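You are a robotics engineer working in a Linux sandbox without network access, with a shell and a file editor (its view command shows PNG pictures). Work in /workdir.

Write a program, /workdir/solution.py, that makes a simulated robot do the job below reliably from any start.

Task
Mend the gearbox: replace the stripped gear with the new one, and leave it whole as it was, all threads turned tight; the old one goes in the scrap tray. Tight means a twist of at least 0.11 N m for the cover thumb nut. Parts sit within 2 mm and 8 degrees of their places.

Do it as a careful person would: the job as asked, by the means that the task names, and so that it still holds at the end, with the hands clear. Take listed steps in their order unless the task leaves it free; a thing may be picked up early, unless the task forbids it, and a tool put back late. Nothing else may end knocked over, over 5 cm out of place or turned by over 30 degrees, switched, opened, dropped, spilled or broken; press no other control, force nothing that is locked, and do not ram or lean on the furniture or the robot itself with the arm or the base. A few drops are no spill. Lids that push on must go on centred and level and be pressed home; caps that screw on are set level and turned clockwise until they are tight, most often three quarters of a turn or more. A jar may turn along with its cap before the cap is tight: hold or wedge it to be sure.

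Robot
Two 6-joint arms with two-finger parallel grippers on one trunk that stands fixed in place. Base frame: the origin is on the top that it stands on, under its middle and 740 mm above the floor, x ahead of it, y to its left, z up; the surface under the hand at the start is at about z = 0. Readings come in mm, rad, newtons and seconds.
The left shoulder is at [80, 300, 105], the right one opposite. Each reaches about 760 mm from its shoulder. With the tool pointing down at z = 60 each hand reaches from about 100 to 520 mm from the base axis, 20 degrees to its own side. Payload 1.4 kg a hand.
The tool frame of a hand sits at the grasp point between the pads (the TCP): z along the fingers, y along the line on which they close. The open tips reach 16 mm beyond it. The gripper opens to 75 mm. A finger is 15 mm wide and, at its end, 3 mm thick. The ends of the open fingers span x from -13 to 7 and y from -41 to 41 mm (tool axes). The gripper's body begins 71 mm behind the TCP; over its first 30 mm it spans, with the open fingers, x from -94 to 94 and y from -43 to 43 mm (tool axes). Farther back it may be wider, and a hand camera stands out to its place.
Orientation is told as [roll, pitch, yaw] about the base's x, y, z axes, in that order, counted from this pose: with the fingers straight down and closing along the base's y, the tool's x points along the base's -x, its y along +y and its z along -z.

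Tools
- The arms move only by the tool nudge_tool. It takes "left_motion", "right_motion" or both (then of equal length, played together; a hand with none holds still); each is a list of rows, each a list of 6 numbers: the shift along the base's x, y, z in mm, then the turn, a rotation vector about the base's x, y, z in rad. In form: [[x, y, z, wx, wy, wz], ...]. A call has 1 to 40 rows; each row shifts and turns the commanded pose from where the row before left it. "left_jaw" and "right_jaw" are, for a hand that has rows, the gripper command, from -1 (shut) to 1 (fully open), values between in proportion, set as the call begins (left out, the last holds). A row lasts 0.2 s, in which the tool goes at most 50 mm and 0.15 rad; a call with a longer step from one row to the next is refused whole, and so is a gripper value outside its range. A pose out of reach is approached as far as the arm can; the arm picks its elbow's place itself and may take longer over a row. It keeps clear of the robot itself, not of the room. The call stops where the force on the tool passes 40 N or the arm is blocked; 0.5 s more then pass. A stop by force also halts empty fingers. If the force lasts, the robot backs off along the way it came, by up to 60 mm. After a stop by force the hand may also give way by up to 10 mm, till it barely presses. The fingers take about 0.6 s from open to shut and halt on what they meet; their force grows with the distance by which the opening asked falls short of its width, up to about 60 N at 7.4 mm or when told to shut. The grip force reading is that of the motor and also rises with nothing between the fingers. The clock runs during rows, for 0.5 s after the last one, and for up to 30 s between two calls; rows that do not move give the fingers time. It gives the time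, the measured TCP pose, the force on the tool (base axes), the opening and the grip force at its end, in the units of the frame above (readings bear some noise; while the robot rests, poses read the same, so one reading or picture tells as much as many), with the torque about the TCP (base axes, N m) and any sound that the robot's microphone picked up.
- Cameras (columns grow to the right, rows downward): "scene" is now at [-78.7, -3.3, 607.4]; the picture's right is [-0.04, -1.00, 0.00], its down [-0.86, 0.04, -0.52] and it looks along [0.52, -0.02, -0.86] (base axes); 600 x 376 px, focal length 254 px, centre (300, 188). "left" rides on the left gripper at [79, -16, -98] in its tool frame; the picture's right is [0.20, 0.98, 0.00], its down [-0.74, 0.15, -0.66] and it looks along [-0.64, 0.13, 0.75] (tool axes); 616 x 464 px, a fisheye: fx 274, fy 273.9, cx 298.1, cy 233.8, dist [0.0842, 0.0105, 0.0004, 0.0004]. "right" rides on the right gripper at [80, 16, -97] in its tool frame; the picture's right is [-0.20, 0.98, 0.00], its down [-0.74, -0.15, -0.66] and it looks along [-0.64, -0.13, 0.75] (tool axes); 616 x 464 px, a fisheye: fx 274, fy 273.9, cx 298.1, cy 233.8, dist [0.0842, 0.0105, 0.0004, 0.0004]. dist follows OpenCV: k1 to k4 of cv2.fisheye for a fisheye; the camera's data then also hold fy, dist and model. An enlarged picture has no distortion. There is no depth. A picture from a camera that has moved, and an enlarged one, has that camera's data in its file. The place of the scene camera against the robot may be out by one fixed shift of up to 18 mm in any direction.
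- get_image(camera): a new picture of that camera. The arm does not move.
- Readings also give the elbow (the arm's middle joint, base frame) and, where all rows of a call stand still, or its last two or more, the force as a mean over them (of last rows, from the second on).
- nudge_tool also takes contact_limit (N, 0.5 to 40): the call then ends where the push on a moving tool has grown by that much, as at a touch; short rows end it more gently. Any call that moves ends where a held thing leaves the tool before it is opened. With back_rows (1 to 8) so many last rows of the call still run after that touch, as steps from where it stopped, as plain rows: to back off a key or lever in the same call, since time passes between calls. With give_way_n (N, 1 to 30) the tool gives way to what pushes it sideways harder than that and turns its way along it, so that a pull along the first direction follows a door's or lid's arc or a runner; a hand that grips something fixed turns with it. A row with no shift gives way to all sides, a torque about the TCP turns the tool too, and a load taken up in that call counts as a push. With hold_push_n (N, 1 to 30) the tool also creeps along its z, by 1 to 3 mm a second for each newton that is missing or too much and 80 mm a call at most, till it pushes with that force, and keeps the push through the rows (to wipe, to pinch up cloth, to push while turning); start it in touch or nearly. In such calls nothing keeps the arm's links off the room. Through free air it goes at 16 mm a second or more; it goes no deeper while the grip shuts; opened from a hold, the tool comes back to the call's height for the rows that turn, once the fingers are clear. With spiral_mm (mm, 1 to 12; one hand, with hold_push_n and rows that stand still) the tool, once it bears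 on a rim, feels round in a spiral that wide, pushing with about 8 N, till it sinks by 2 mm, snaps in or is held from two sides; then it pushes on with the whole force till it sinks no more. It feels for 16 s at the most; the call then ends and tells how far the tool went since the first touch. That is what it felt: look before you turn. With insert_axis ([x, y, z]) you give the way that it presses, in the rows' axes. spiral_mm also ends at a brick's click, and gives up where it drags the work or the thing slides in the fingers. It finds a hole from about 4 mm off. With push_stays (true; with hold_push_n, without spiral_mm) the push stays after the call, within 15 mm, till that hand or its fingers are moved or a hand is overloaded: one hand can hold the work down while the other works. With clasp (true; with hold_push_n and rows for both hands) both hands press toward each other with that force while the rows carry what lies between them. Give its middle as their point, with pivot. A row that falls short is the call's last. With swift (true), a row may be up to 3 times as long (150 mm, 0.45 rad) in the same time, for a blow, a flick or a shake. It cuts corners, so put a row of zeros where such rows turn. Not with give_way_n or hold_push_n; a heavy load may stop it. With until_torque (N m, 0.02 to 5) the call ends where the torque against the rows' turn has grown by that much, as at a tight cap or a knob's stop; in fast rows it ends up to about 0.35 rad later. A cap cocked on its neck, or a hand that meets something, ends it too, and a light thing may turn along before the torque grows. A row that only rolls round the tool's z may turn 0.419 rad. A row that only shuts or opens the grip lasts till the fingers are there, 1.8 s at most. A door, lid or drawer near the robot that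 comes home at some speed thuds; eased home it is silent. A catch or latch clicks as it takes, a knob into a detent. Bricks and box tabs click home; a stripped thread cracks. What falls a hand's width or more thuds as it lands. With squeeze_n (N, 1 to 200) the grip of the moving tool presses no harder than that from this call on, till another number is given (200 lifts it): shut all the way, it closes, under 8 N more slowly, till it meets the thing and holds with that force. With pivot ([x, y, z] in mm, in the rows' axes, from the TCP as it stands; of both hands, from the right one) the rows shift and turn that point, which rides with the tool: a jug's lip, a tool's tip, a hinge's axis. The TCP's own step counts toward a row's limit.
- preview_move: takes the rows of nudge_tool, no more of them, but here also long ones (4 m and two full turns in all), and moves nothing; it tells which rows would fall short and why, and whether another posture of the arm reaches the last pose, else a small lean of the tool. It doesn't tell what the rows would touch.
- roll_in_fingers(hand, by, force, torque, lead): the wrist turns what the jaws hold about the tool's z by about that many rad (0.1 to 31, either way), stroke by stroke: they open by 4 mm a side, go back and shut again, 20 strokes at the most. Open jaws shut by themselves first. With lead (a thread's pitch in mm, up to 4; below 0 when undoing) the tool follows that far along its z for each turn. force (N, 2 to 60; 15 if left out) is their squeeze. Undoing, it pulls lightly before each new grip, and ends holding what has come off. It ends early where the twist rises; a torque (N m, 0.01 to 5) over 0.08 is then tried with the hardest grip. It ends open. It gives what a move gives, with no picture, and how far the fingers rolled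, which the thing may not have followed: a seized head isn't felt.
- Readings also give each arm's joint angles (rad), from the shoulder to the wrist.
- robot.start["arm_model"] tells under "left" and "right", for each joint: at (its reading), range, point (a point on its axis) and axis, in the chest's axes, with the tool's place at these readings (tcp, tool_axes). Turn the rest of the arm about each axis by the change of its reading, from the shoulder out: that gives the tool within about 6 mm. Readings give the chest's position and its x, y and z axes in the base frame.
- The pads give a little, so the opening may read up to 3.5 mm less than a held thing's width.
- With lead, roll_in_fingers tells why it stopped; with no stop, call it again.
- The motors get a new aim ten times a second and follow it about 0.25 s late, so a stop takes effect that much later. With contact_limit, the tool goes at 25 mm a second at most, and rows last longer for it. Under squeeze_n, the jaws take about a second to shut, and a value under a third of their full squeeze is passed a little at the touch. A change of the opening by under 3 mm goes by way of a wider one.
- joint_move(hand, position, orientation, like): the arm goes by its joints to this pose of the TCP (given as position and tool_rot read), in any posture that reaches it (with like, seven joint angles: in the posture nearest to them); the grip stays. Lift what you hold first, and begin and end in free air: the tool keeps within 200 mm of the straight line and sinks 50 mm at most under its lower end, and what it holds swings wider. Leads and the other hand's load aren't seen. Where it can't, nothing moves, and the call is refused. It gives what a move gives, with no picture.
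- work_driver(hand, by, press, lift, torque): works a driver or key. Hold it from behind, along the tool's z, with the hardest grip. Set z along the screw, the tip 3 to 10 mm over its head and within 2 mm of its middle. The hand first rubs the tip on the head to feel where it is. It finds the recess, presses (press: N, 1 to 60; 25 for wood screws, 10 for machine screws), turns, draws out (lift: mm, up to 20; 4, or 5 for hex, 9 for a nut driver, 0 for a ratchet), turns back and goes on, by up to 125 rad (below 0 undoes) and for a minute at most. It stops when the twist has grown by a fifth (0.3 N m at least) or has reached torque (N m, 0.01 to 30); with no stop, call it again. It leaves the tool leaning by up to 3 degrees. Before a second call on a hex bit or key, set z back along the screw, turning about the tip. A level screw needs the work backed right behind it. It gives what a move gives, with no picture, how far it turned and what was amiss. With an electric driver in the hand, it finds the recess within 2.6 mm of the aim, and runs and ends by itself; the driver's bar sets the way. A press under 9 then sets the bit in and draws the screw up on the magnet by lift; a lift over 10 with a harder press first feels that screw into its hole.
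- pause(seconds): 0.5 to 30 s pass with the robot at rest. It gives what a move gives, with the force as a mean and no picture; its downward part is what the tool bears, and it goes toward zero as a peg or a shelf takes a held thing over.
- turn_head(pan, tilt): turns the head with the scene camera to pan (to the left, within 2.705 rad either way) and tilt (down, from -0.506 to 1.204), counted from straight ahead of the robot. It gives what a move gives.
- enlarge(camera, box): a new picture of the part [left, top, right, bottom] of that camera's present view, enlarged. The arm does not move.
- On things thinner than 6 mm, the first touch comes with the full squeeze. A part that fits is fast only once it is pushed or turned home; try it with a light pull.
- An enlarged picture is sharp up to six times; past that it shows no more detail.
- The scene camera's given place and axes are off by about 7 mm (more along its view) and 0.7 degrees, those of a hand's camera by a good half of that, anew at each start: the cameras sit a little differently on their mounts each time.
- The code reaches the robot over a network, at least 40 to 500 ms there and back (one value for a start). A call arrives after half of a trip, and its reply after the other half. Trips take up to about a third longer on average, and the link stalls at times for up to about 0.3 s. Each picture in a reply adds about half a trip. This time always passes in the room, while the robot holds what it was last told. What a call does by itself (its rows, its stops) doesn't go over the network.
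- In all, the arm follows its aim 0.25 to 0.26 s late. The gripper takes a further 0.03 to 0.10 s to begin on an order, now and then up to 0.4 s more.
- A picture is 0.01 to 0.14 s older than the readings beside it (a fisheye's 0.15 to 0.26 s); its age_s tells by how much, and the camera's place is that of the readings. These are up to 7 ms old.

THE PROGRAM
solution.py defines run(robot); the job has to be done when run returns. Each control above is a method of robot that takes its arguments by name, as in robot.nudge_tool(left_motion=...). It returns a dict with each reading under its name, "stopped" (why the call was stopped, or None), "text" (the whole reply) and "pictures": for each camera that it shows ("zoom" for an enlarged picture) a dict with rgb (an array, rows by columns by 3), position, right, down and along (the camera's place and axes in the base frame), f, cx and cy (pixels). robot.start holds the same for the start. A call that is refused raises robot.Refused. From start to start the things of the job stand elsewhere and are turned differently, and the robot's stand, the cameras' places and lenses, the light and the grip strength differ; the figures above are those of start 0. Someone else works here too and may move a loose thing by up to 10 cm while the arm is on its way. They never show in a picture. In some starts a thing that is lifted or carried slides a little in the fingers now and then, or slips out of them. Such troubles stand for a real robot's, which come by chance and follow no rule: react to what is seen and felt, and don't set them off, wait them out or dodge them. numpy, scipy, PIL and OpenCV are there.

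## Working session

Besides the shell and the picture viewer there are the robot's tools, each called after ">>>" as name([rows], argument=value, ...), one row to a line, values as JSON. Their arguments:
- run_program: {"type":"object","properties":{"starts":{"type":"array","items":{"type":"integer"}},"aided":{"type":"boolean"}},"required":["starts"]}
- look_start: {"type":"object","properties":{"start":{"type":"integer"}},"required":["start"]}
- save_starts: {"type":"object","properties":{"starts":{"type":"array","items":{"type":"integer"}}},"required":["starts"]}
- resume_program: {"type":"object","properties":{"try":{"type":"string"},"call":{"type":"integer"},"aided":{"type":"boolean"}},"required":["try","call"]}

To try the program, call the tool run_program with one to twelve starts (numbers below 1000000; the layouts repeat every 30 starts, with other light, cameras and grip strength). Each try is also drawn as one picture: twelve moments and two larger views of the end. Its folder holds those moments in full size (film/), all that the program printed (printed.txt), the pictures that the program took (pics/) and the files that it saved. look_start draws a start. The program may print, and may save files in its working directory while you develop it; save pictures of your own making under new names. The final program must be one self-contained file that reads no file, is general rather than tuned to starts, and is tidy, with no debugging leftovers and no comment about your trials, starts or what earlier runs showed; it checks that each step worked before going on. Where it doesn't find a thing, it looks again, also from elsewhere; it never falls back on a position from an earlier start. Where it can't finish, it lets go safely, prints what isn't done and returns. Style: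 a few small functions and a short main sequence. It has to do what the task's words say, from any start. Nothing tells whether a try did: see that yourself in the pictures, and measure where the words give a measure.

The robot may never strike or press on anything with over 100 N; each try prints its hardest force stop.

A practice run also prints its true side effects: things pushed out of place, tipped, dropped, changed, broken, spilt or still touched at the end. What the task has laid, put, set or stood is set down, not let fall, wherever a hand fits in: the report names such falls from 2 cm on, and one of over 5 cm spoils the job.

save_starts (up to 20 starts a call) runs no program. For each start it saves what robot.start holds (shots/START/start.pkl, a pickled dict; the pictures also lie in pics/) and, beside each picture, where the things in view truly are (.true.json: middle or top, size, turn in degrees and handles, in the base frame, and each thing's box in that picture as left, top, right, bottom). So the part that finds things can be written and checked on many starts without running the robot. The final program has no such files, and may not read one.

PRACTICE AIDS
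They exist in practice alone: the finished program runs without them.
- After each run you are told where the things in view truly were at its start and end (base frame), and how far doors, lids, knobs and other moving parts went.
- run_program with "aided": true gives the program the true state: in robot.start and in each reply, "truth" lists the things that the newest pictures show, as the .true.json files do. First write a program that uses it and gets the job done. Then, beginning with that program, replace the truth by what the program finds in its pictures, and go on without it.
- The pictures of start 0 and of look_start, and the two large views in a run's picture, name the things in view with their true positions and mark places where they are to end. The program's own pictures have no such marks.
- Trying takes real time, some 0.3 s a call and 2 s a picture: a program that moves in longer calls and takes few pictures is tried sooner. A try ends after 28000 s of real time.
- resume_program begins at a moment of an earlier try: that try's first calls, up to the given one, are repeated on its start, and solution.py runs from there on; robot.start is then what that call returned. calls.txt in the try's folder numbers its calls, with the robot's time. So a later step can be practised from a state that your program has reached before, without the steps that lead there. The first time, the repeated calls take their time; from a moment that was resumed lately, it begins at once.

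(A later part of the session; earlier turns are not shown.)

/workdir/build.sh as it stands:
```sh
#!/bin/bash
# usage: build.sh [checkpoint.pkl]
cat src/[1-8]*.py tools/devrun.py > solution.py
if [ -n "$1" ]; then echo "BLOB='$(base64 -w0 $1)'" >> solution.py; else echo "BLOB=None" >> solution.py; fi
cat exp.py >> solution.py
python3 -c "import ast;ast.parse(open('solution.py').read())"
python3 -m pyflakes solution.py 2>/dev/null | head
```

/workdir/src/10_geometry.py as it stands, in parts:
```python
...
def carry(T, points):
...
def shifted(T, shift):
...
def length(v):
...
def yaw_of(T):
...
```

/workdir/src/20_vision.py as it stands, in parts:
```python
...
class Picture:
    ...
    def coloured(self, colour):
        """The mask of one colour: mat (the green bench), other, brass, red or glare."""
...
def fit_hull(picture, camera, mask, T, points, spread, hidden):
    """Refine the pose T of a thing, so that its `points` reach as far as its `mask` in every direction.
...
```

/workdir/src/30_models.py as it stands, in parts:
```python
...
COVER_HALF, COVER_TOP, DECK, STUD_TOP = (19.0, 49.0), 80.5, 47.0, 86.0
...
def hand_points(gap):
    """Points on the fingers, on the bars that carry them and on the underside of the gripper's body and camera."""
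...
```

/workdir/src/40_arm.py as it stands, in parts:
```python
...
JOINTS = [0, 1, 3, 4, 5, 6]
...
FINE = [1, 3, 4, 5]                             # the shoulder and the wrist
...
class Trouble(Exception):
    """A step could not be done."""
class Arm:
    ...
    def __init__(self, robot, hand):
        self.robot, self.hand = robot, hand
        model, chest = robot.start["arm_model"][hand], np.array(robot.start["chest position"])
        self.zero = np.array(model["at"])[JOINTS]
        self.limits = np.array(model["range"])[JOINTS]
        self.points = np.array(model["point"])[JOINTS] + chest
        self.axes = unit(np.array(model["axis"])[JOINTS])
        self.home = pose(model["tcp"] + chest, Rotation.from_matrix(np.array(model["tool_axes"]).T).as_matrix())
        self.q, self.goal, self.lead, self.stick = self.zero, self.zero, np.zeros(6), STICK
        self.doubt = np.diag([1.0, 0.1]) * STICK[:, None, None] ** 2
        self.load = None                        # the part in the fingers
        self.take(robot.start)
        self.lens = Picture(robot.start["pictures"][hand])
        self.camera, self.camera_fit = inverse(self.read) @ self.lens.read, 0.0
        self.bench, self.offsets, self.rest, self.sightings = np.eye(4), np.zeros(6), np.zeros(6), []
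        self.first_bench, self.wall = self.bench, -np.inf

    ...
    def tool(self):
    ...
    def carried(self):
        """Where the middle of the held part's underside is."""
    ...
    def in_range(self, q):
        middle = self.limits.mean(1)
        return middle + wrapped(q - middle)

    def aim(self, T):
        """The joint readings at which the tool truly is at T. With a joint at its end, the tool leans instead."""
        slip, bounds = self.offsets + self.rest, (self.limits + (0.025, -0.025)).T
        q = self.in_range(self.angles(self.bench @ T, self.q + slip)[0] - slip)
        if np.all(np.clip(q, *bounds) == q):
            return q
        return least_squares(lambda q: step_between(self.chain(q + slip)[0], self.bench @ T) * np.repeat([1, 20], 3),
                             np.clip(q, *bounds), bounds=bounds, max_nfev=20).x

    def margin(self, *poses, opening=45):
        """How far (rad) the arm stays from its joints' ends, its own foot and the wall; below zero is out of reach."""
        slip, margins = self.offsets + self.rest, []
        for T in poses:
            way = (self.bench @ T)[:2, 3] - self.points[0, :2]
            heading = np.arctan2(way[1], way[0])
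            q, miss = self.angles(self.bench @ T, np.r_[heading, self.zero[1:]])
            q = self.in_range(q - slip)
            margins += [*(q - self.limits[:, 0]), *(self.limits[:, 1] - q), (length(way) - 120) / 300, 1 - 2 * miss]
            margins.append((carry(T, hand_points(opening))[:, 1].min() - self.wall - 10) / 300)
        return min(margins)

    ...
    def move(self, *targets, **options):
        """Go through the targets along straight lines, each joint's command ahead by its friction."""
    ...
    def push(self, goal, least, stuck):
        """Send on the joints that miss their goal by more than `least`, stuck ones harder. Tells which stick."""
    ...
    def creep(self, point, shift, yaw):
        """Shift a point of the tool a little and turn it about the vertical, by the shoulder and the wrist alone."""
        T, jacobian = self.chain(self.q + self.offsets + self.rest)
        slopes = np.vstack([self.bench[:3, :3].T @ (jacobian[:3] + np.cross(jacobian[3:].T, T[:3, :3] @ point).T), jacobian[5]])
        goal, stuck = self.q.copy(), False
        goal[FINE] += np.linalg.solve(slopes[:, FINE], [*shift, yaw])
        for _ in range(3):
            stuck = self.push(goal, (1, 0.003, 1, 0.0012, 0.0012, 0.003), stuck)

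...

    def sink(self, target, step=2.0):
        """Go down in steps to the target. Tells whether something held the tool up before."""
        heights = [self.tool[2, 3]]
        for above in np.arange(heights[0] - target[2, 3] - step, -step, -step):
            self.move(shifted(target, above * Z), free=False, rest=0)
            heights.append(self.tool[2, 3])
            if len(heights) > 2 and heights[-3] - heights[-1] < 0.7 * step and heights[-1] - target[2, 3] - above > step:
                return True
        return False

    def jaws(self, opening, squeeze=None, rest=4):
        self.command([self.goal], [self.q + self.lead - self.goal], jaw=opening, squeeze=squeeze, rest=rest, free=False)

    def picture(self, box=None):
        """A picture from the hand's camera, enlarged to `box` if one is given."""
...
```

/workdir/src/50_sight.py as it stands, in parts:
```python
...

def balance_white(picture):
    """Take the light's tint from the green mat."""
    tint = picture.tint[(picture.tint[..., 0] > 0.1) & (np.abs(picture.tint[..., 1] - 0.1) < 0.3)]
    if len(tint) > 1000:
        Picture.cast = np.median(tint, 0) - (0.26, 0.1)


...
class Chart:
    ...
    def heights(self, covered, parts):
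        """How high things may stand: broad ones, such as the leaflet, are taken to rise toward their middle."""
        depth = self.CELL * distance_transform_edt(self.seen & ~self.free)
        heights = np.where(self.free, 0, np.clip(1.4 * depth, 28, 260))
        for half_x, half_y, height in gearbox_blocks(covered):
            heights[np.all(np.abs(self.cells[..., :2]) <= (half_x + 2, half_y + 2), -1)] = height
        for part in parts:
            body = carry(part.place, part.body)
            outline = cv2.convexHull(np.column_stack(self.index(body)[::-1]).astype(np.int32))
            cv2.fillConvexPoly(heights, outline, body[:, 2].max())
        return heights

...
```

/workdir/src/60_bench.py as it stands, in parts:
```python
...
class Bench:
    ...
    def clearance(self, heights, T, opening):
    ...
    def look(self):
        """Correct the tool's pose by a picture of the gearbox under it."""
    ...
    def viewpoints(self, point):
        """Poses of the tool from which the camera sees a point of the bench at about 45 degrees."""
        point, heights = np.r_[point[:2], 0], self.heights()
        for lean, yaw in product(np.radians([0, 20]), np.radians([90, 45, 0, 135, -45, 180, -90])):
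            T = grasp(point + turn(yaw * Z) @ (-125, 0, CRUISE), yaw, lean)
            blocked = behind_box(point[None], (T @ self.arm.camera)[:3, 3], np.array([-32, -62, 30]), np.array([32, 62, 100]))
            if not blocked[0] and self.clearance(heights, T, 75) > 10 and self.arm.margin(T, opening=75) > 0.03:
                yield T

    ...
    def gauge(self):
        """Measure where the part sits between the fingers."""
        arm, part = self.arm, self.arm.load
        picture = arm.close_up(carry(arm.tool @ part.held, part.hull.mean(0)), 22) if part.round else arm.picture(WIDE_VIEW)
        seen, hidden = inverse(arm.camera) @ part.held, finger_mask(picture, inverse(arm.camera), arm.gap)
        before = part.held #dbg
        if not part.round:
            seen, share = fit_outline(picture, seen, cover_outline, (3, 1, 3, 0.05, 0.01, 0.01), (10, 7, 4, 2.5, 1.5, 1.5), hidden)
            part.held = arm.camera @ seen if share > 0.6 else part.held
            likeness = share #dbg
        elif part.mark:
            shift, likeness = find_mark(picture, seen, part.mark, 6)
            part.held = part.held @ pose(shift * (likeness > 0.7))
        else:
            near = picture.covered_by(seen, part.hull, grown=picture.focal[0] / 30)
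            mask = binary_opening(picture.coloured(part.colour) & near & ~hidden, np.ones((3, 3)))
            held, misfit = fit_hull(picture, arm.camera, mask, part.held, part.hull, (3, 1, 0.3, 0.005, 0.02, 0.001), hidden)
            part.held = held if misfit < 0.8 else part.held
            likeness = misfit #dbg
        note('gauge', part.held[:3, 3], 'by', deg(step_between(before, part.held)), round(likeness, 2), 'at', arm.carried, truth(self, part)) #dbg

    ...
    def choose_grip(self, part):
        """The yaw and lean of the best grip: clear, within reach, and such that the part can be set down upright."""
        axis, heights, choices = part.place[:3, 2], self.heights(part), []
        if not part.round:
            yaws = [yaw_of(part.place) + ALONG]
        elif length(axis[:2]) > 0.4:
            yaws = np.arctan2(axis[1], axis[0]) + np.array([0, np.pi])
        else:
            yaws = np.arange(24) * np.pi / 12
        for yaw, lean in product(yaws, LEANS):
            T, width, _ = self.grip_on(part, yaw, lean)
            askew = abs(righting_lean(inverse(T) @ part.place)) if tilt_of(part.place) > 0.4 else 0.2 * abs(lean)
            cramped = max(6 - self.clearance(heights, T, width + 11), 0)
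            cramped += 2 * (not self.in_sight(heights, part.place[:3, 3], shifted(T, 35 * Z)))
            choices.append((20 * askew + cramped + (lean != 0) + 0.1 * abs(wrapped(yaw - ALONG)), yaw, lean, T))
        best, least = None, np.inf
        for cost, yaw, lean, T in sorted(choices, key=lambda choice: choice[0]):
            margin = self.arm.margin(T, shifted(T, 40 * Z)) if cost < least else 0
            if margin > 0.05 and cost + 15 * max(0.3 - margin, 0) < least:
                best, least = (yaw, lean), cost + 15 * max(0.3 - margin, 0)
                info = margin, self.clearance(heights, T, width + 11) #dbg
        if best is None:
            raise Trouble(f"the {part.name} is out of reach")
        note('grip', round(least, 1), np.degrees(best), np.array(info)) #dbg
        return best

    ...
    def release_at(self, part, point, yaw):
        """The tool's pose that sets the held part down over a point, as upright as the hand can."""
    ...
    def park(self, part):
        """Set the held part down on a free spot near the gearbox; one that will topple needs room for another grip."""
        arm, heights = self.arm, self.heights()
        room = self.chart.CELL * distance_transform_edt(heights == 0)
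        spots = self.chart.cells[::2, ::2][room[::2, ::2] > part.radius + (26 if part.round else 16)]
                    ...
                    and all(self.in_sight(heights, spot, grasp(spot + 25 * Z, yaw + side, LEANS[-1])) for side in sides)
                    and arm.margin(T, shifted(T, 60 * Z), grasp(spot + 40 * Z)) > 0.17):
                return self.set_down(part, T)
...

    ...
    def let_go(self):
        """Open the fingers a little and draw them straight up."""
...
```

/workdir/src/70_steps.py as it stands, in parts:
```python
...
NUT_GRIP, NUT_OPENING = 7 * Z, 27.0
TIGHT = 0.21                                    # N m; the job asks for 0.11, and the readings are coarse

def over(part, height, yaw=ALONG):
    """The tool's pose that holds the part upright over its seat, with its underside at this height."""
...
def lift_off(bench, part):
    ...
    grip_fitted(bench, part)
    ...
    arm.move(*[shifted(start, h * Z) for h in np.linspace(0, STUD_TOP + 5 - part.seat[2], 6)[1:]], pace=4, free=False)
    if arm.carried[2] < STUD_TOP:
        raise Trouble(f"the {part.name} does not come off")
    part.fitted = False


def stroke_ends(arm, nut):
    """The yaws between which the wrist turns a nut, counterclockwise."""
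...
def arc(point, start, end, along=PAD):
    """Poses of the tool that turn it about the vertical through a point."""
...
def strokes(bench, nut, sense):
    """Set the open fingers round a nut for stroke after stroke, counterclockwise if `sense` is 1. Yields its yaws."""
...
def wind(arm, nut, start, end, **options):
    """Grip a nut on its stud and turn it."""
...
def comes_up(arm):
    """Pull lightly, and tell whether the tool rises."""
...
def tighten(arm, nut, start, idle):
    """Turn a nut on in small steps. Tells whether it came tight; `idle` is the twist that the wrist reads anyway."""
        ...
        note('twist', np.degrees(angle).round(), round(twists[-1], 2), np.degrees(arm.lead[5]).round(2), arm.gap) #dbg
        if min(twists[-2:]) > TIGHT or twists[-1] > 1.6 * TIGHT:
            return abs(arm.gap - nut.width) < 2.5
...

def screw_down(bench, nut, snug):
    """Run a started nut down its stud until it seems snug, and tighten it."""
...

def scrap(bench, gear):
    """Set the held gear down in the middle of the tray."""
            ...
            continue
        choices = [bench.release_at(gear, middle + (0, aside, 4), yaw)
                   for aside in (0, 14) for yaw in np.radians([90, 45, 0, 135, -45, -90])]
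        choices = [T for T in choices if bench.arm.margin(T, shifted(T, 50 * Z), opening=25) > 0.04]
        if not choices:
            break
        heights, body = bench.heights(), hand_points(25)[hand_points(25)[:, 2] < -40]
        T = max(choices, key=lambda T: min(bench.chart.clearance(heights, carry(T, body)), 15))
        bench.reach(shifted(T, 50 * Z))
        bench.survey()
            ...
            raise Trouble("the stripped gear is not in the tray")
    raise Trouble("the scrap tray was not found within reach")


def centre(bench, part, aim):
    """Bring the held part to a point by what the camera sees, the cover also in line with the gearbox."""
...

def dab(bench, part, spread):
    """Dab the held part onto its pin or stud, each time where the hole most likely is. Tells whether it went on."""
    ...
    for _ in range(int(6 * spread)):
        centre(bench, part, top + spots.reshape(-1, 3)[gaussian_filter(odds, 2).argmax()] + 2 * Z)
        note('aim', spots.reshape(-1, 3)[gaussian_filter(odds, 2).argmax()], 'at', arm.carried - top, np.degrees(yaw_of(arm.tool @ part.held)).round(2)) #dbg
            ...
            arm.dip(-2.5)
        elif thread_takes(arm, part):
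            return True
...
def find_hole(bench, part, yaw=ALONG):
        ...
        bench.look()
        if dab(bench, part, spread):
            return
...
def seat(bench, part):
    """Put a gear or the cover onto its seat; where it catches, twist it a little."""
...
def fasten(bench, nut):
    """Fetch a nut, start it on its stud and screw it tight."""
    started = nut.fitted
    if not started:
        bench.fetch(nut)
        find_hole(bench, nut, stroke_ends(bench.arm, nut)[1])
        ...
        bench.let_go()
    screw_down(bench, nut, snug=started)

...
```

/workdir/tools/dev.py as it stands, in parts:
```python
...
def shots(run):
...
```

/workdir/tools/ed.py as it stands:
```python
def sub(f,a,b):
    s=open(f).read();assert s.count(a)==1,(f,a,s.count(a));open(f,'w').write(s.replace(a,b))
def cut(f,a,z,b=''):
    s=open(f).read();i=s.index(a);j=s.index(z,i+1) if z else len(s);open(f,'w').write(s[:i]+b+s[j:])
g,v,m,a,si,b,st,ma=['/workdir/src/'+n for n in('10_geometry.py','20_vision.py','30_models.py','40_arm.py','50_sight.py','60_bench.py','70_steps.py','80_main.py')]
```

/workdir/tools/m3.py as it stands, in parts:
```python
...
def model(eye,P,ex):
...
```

```bash
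cd /workdir && cat > /tmp/ph.py <<'E'
import sys;sys.path.insert(0,'/workdir/tools')
from dev import *
for d in sorted(glob.glob('runs/034_start*')):
    S=shots(d[5:]+'/../'+d[5:]);o=[]
    cps=[int(l.split()[0][1:-1]) for l in open(d+'/notes.txt') if 'CHECKPOINT fasten' in l or 'CHECKPOINT fit cover' in l]
    for k,y in enumerate((-42,42)):
        seq=[]
        for s in S:
            if cps[k]<s['call']<=cps[k+1]+ (40 if k==0 else 0):
                for t in s['truth']:
                    if t['name']=='cover thumb nut':
                        p=np.array(t['centre'])-s['G']
                        if abs(p[0])<5 and abs(p[1]-y)<5 and p[2]>80:
                            v=(int(p[2]),int([t[q] for q in t if q.startswith(('turn','yaw'))][0]))
                            if not seq or abs(seq[-1][1]-v[1])>6: seq.append(v)
        print(d[-7:],y,seq)
print(t)
E
python3 /tmp/ph.py
```

```text
start13 -42 [(101, -57), (91, 98), (91, -175), (90, -48), (90, -85), (88, 41), (87, -92), (87, -124)]
start13 42 [(104, -55), (94, -70), (91, 96), (91, -76), (90, -147), (89, -31), (89, -75), (88, 22), (88, -46)]
start14 -42 [(101, -53), (91, 113), (91, 176), (90, 103), (89, -134), (88, -17), (87, -108)]
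start14 42 [(99, -59), (91, 102), (90, 49), (89, 173), (88, -67)]
start15 -42 [(102, -54), (92, 106), (91, -160), (90, -144), (89, 29), (88, -47), (87, 121)]
start15 42 [(103, -55), (98, -62), (91, 100), (91, -151), (90, -129), (90, -7), (89, 158), (89, 63), (89, 143), (88, -95), (88, -35)]
start17 -42 [(101, -57), (91, 102), (91, 40), (90, 123), (89, 8), (88, 23), (88, 7), (87, -131)]
start17 42 [(101, -53), (91, 101), (91, -142), (90, -117), (90, -42), (89, 57), (88, -10)]
start18 -42 [(100, -60), (92, 101), (91, -76), (91, -162), (90, -147), (89, -29), (88, 85), (87, 102), (87, 74)]
start18 42 [(99, -50), (91, 107), (91, 121), (89, -125), (89, 163), (88, -152), (87, -60), (87, -121)]
start19 -42 [(99, -95), (92, 65), (91, -98), (91, 174), (91, -71), (90, -122), (90, -23), (89, 55), (89, -14), (88, 58), (87, 103), (87, 89)]
start19 42 [(100, -48), (91, 112), (91, -144), (90, -83), (90, -64), (88, 52), (87, -119)]
_start2 -42 [(100, -56), (91, 97), (90, -57), (90, -149), (89, 142), (88, -94), (87, -112)]
_start2 42 [(97, 101), (91, -87), (90, 118), (89, 46), (89, 136), (88, 61)]
start20 -42 [(100, -50), (91, 117), (90, -97), (89, -169), (88, 109), (87, -61), (87, -97)]
start20 42 [(104, -50), (93, 54), (91, -83), (91, -128), (90, -78), (89, -172), (88, -163)]
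start22 -42 [(101, -58), (91, 102), (90, -140), (89, -18), (88, -44), (87, -110)]
start22 42 [(100, -56), (92, -63), (91, 97), (91, 113), (89, -126), (89, -113), (88, 9)]
start23 -42 [(100, -56), (91, 104), (91, -92), (90, 19), (90, -56), (89, 6), (89, 112), (88, -161)]
start23 42 [(99, -52), (92, -65), (91, 99), (91, -141), (90, -133), (90, -105), (89, -81), (88, -65), (87, -125)]
_start5 -42 [(95, -75), (91, 85), (90, -156), (90, -73), (89, 8), (88, 131), (87, -119)]
_start5 42 [(103, -60), (91, 98), (91, 110), (90, 127), (89, 142), (89, 84), (88, 174), (87, -173)]
_start8 -42 [(100, -55), (91, 97), (90, -139), (89, -22), (88, -5), (87, -130)]
_start8 42 [(103, -50), (92, -63), (91, 97), (90, -145), (89, -137), (88, 28), (88, -157)]
{'name': 'servo leaflet', 'centre': [637.0, -60.0, 133.0], 'size': [420.0, 193.0, 265.0], 'yaw': -93.0, 'tilt': 0, 'foot_top_z': [0.0, 265.0]}
```

```bash
cd /workdir && cat > /tmp/e.py <<'E'
import sys;sys.path.insert(0,'/workdir/tools')
from ed import *
# arm
sub(a,'''        self.limits = np.array(model["range"])[JOINTS]
''','''        self.limits = (np.array(model["range"])[JOINTS] + (0.025, -0.025)).T
''')
sub(a,"middle = self.limits.mean(1)","middle = self.limits.mean(0)")
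sub(a,'''        slip, bounds = self.offsets + self.rest, (self.limits + (0.025, -0.025)).T
''','''        slip = self.offsets + self.rest
''')
sub(a,"if np.all(np.clip(q, *bounds) == q):","if np.all(np.clip(q, *self.limits) == q):")
sub(a,"np.clip(q, *bounds), bounds=bounds, max_nfev=20).x","np.clip(q, *self.limits), bounds=self.limits, max_nfev=20).x")
sub(a,"margins += [*(q - self.limits[:, 0]), *(self.limits[:, 1] - q), (length(way) - 120) / 300, 1 - 2 * miss]",
      "margins += [*(q - self.limits[0] + 0.025), *(self.limits[1] - q + 0.025), (length(way) - 120) / 300, 1 - 2 * miss]")
sub(a,'''        goal[FINE] += np.linalg.solve(slopes[:, FINE], [*shift, yaw])
        for _ in range(3):
            stuck = self.push(goal,''','''        goal[FINE] += np.linalg.solve(slopes[:, FINE], [*shift, yaw])
        for _ in range(3):
            stuck = self.push(np.clip(goal, *self.limits),''')
cut(a,"    def sink(self, target","    def jaws(",'''    def sink(self, target, step=2.0):
        """Go down in steps to the target. Tells whether something held the tool up before."""
        heights = [self.tool[2, 3]]
        for above in np.arange(heights[0] - target[2, 3] - step, -step, -step):
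            self.move(shifted(target, above * Z), free=False, rest=0)
            heights.append(self.tool[2, 3])
            stalled = len(heights) > 2 and heights[-3] - heights[-1] < 0.7 * step
            if stalled and heights[-1] - target[2, 3] - above > (step if self.force[2] > 3.5 else 9):
                return True
        return False

''')
# sight
sub(si,'''def balance_white(''','''def largest_patch(mask):
    _, labels, stats, _ = cv2.connectedComponentsWithStats(mask.astype(np.uint8))
    return mask & (labels == np.r_[0, stats[1:, cv2.CC_STAT_AREA]].argmax())


def balance_white(''')
sub(si,'''        depth = self.CELL * distance_transform_edt(self.seen & ~self.free)
''','''        depth = self.CELL * distance_transform_edt(self.seen & ~self.free & ~binary_fill_holes(self.red))
''')
# bench
sub(b,'''            mask = binary_opening(picture.coloured(part.colour) & near & ~hidden, np.ones((3, 3)))
            held, misfit = fit_hull(picture, arm.camera, mask, part.held, part.hull, (3, 1, 0.3, 0.005, 0.02, 0.001), hidden)
''','''            mask = largest_patch(binary_opening(picture.coloured(part.colour) & near & ~hidden, np.ones((3, 3))))
            plain, tipped = (fit_hull(picture, arm.camera, mask, part.held, part.hull, (3, 1, 3, 0.005, tilt, 0.001), hidden)
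                             for tilt in (0.02, 0.3))
            held, misfit = tipped if tipped[1] < plain[1] - 0.12 else plain
''')
# steps
sub(st,"TIGHT = 0.21  ","TIGHT = 0.24  ")
sub(st,"    if arm.carried[2] < STUD_TOP:\n","    if arm.carried[2] < part.seat[2] + 15:\n")
sub(st,"if min(twists[-2:]) > TIGHT or twists[-1] > 1.6 * TIGHT:","if min(twists[-2:]) > TIGHT or twists[-1] > 1.5 * TIGHT:")
cut(st,"def screw_down(","def scrap(",'''def screw_down(bench, nut, loose):
    """Run a started nut down its stud until it seems snug, and tighten it. It runs freely for `loose` strokes at least."""
    arm, twists, snug = bench.arm, [0.08], not loose
    for count, (start, end) in enumerate(strokes(bench, nut, -1)):
        idle = np.percentile(twists, 40)
        if snug and tighten(arm, nut, start, idle):
            return bench.let_go()
        if not snug:
            wind(arm, nut, start, end, until_torque=0.4 if count < loose else 0.15)
            twists += [] if arm.reply["stopped"] else [arm.torque[2]]
        snug = not snug and (bool(arm.reply["stopped"]) or twists[-1] > idle + 0.09 or count > 14)
    raise Trouble("the thumb nut does not come tight")


''')
sub(st,'''    started = nut.fitted
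    if not started:
''','''    loose = 0 if nut.fitted else 8
    if not nut.fitted:
''')
sub(st,"screw_down(bench, nut, snug=started)","screw_down(bench, nut, loose)")
sub(st,'''        choices = [bench.release_at(gear, middle + (0, aside, 4), yaw)
                   for aside in (0, 14) for yaw in np.radians([90, 45, 0, 135, -45, -90])]
        choices = [T for T in choices if bench.arm.margin(T, shifted(T, 50 * Z), opening=25) > 0.04]
        if not choices:
            break
        heights, body = bench.heights(), hand_points(25)[hand_points(25)[:, 2] < -40]
        T = max(choices, key=lambda T: min(bench.chart.clearance(heights, carry(T, body)), 15))
''','''        T = over_tray(bench, gear, middle)
''')
sub(st,'''def scrap(bench, gear):''','''def over_tray(bench, gear, middle):
    """The tool's pose that sets the held gear down in the tray, in its middle if that can be reached."""
    heights, body = bench.heights(), hand_points(25)[hand_points(25)[:, 2] < -40]
    for aside in (0, 14):
        choices = [bench.release_at(gear, middle + (0, aside, 4), yaw) for yaw in np.radians([90, 45, 0, 135, -45, -90])]
        choices = [T for T in choices if bench.arm.margin(T, shifted(T, 50 * Z), opening=25) > 0.04]
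        if choices:
            return max(choices, key=lambda T: min(bench.chart.clearance(heights, carry(T, body)), 15))
    raise Trouble("the scrap tray is out of reach")


def scrap(bench, gear):''')
sub(st,'raise Trouble("the scrap tray was not found within reach")','raise Trouble("the scrap tray was not found")')
cut(st,"def centre(","def dab(",'''def centre(bench, part, aim, yaw):
    """Bring the held part to a point by what the camera sees, the cover also in line with the gearbox."""
    arm = bench.arm
    for attempt in range(4):
        miss, askew = aim - arm.carried, 0 if part.round else -yaw_of(arm.tool @ part.held)
        if attempt == 3 or attempt and length([*miss * (1, 1, 0.3), 40 * askew]) < 0.6:
            return
        if length(miss) > 5:
            arm.move(over(part, aim[2] + 1, yaw), free=False)
        else:
            arm.creep(part.held[:3, 3], miss, askew)
        bench.look()


def thread_takes(bench, nut):
    """Turn the nut, pressed onto its stud, by one stroke. Tells whether it then holds against a light pull."""
    arm, (first, last) = bench.arm, stroke_ends(bench.arm, nut)
    point = nut.seat * (1, 1, 0) + (arm.carried[2] - 4) * Z
    arm.move(*arc(point, last, first, nut.held[:3, 3]), jaw=0, squeeze=35, free=False)
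    if not comes_up(arm):
        return True
    arm.move(*arc(point + 18 * Z, first, last, nut.held[:3, 3]), swift=True)
    bench.look()
    bench.gauge()
    return False


''')
sub(st,"def dab(bench, part, spread):","def dab(bench, part, yaw, spread):")
sub(st,"argmax()] + 2 * Z)","argmax()] + 2 * Z, yaw)")
sub(st,"thread_takes(arm, part)","thread_takes(bench, part)")
sub(st,"if dab(bench, part, spread):","if dab(bench, part, yaw, spread):")
E
python3 /tmp/e.py && ./build.sh && grep -n "limits" src/*.py | cut -c1-170
```

```text
src/40_arm.py:27:        self.limits = (np.array(model["range"])[JOINTS] + (0.025, -0.025)).T
src/40_arm.py:91:        middle = self.limits.mean(0)
src/40_arm.py:98:        if np.all(np.clip(q, *self.limits) == q):
src/40_arm.py:101:                             np.clip(q, *self.limits), bounds=self.limits, max_nfev=20).x
src/40_arm.py:111:            margins += [*(q - self.limits[0] + 0.025), *(self.limits[1] - q + 0.025), (length(way) - 120) / 300, 1 - 2 * miss]
src/40_arm.py:207:            stuck = self.push(np.clip(goal, *self.limits), (1, 0.003, 1, 0.0012, 0.0012, 0.003), stuck)
```

```bash
cd /workdir && cat > /tmp/e.py <<'E'
import sys;sys.path.insert(0,'/workdir/tools')
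from ed import *
sub(a,"*(q - self.limits[0] + 0.025), *(self.limits[1] - q + 0.025), (length(way) - 120) / 300","*(q - self.limits[0]), *(self.limits[1] - q), (length(way) - 125) / 300")
sub(a,"self.wall - 10) / 300","self.wall - 17) / 300")
sub(b,"opening=75) > 0.03","opening=75) > 0.01")
sub(b,"if margin > 0.05 and","if margin > 0.025 and")
sub(b,"40 * Z)) > 0.17","40 * Z)) > 0.15")
sub(st,"opening=25) > 0.04","opening=25) > 0.02")
E
python3 /tmp/e.py && ./build.sh
```

```text
(no output)
```

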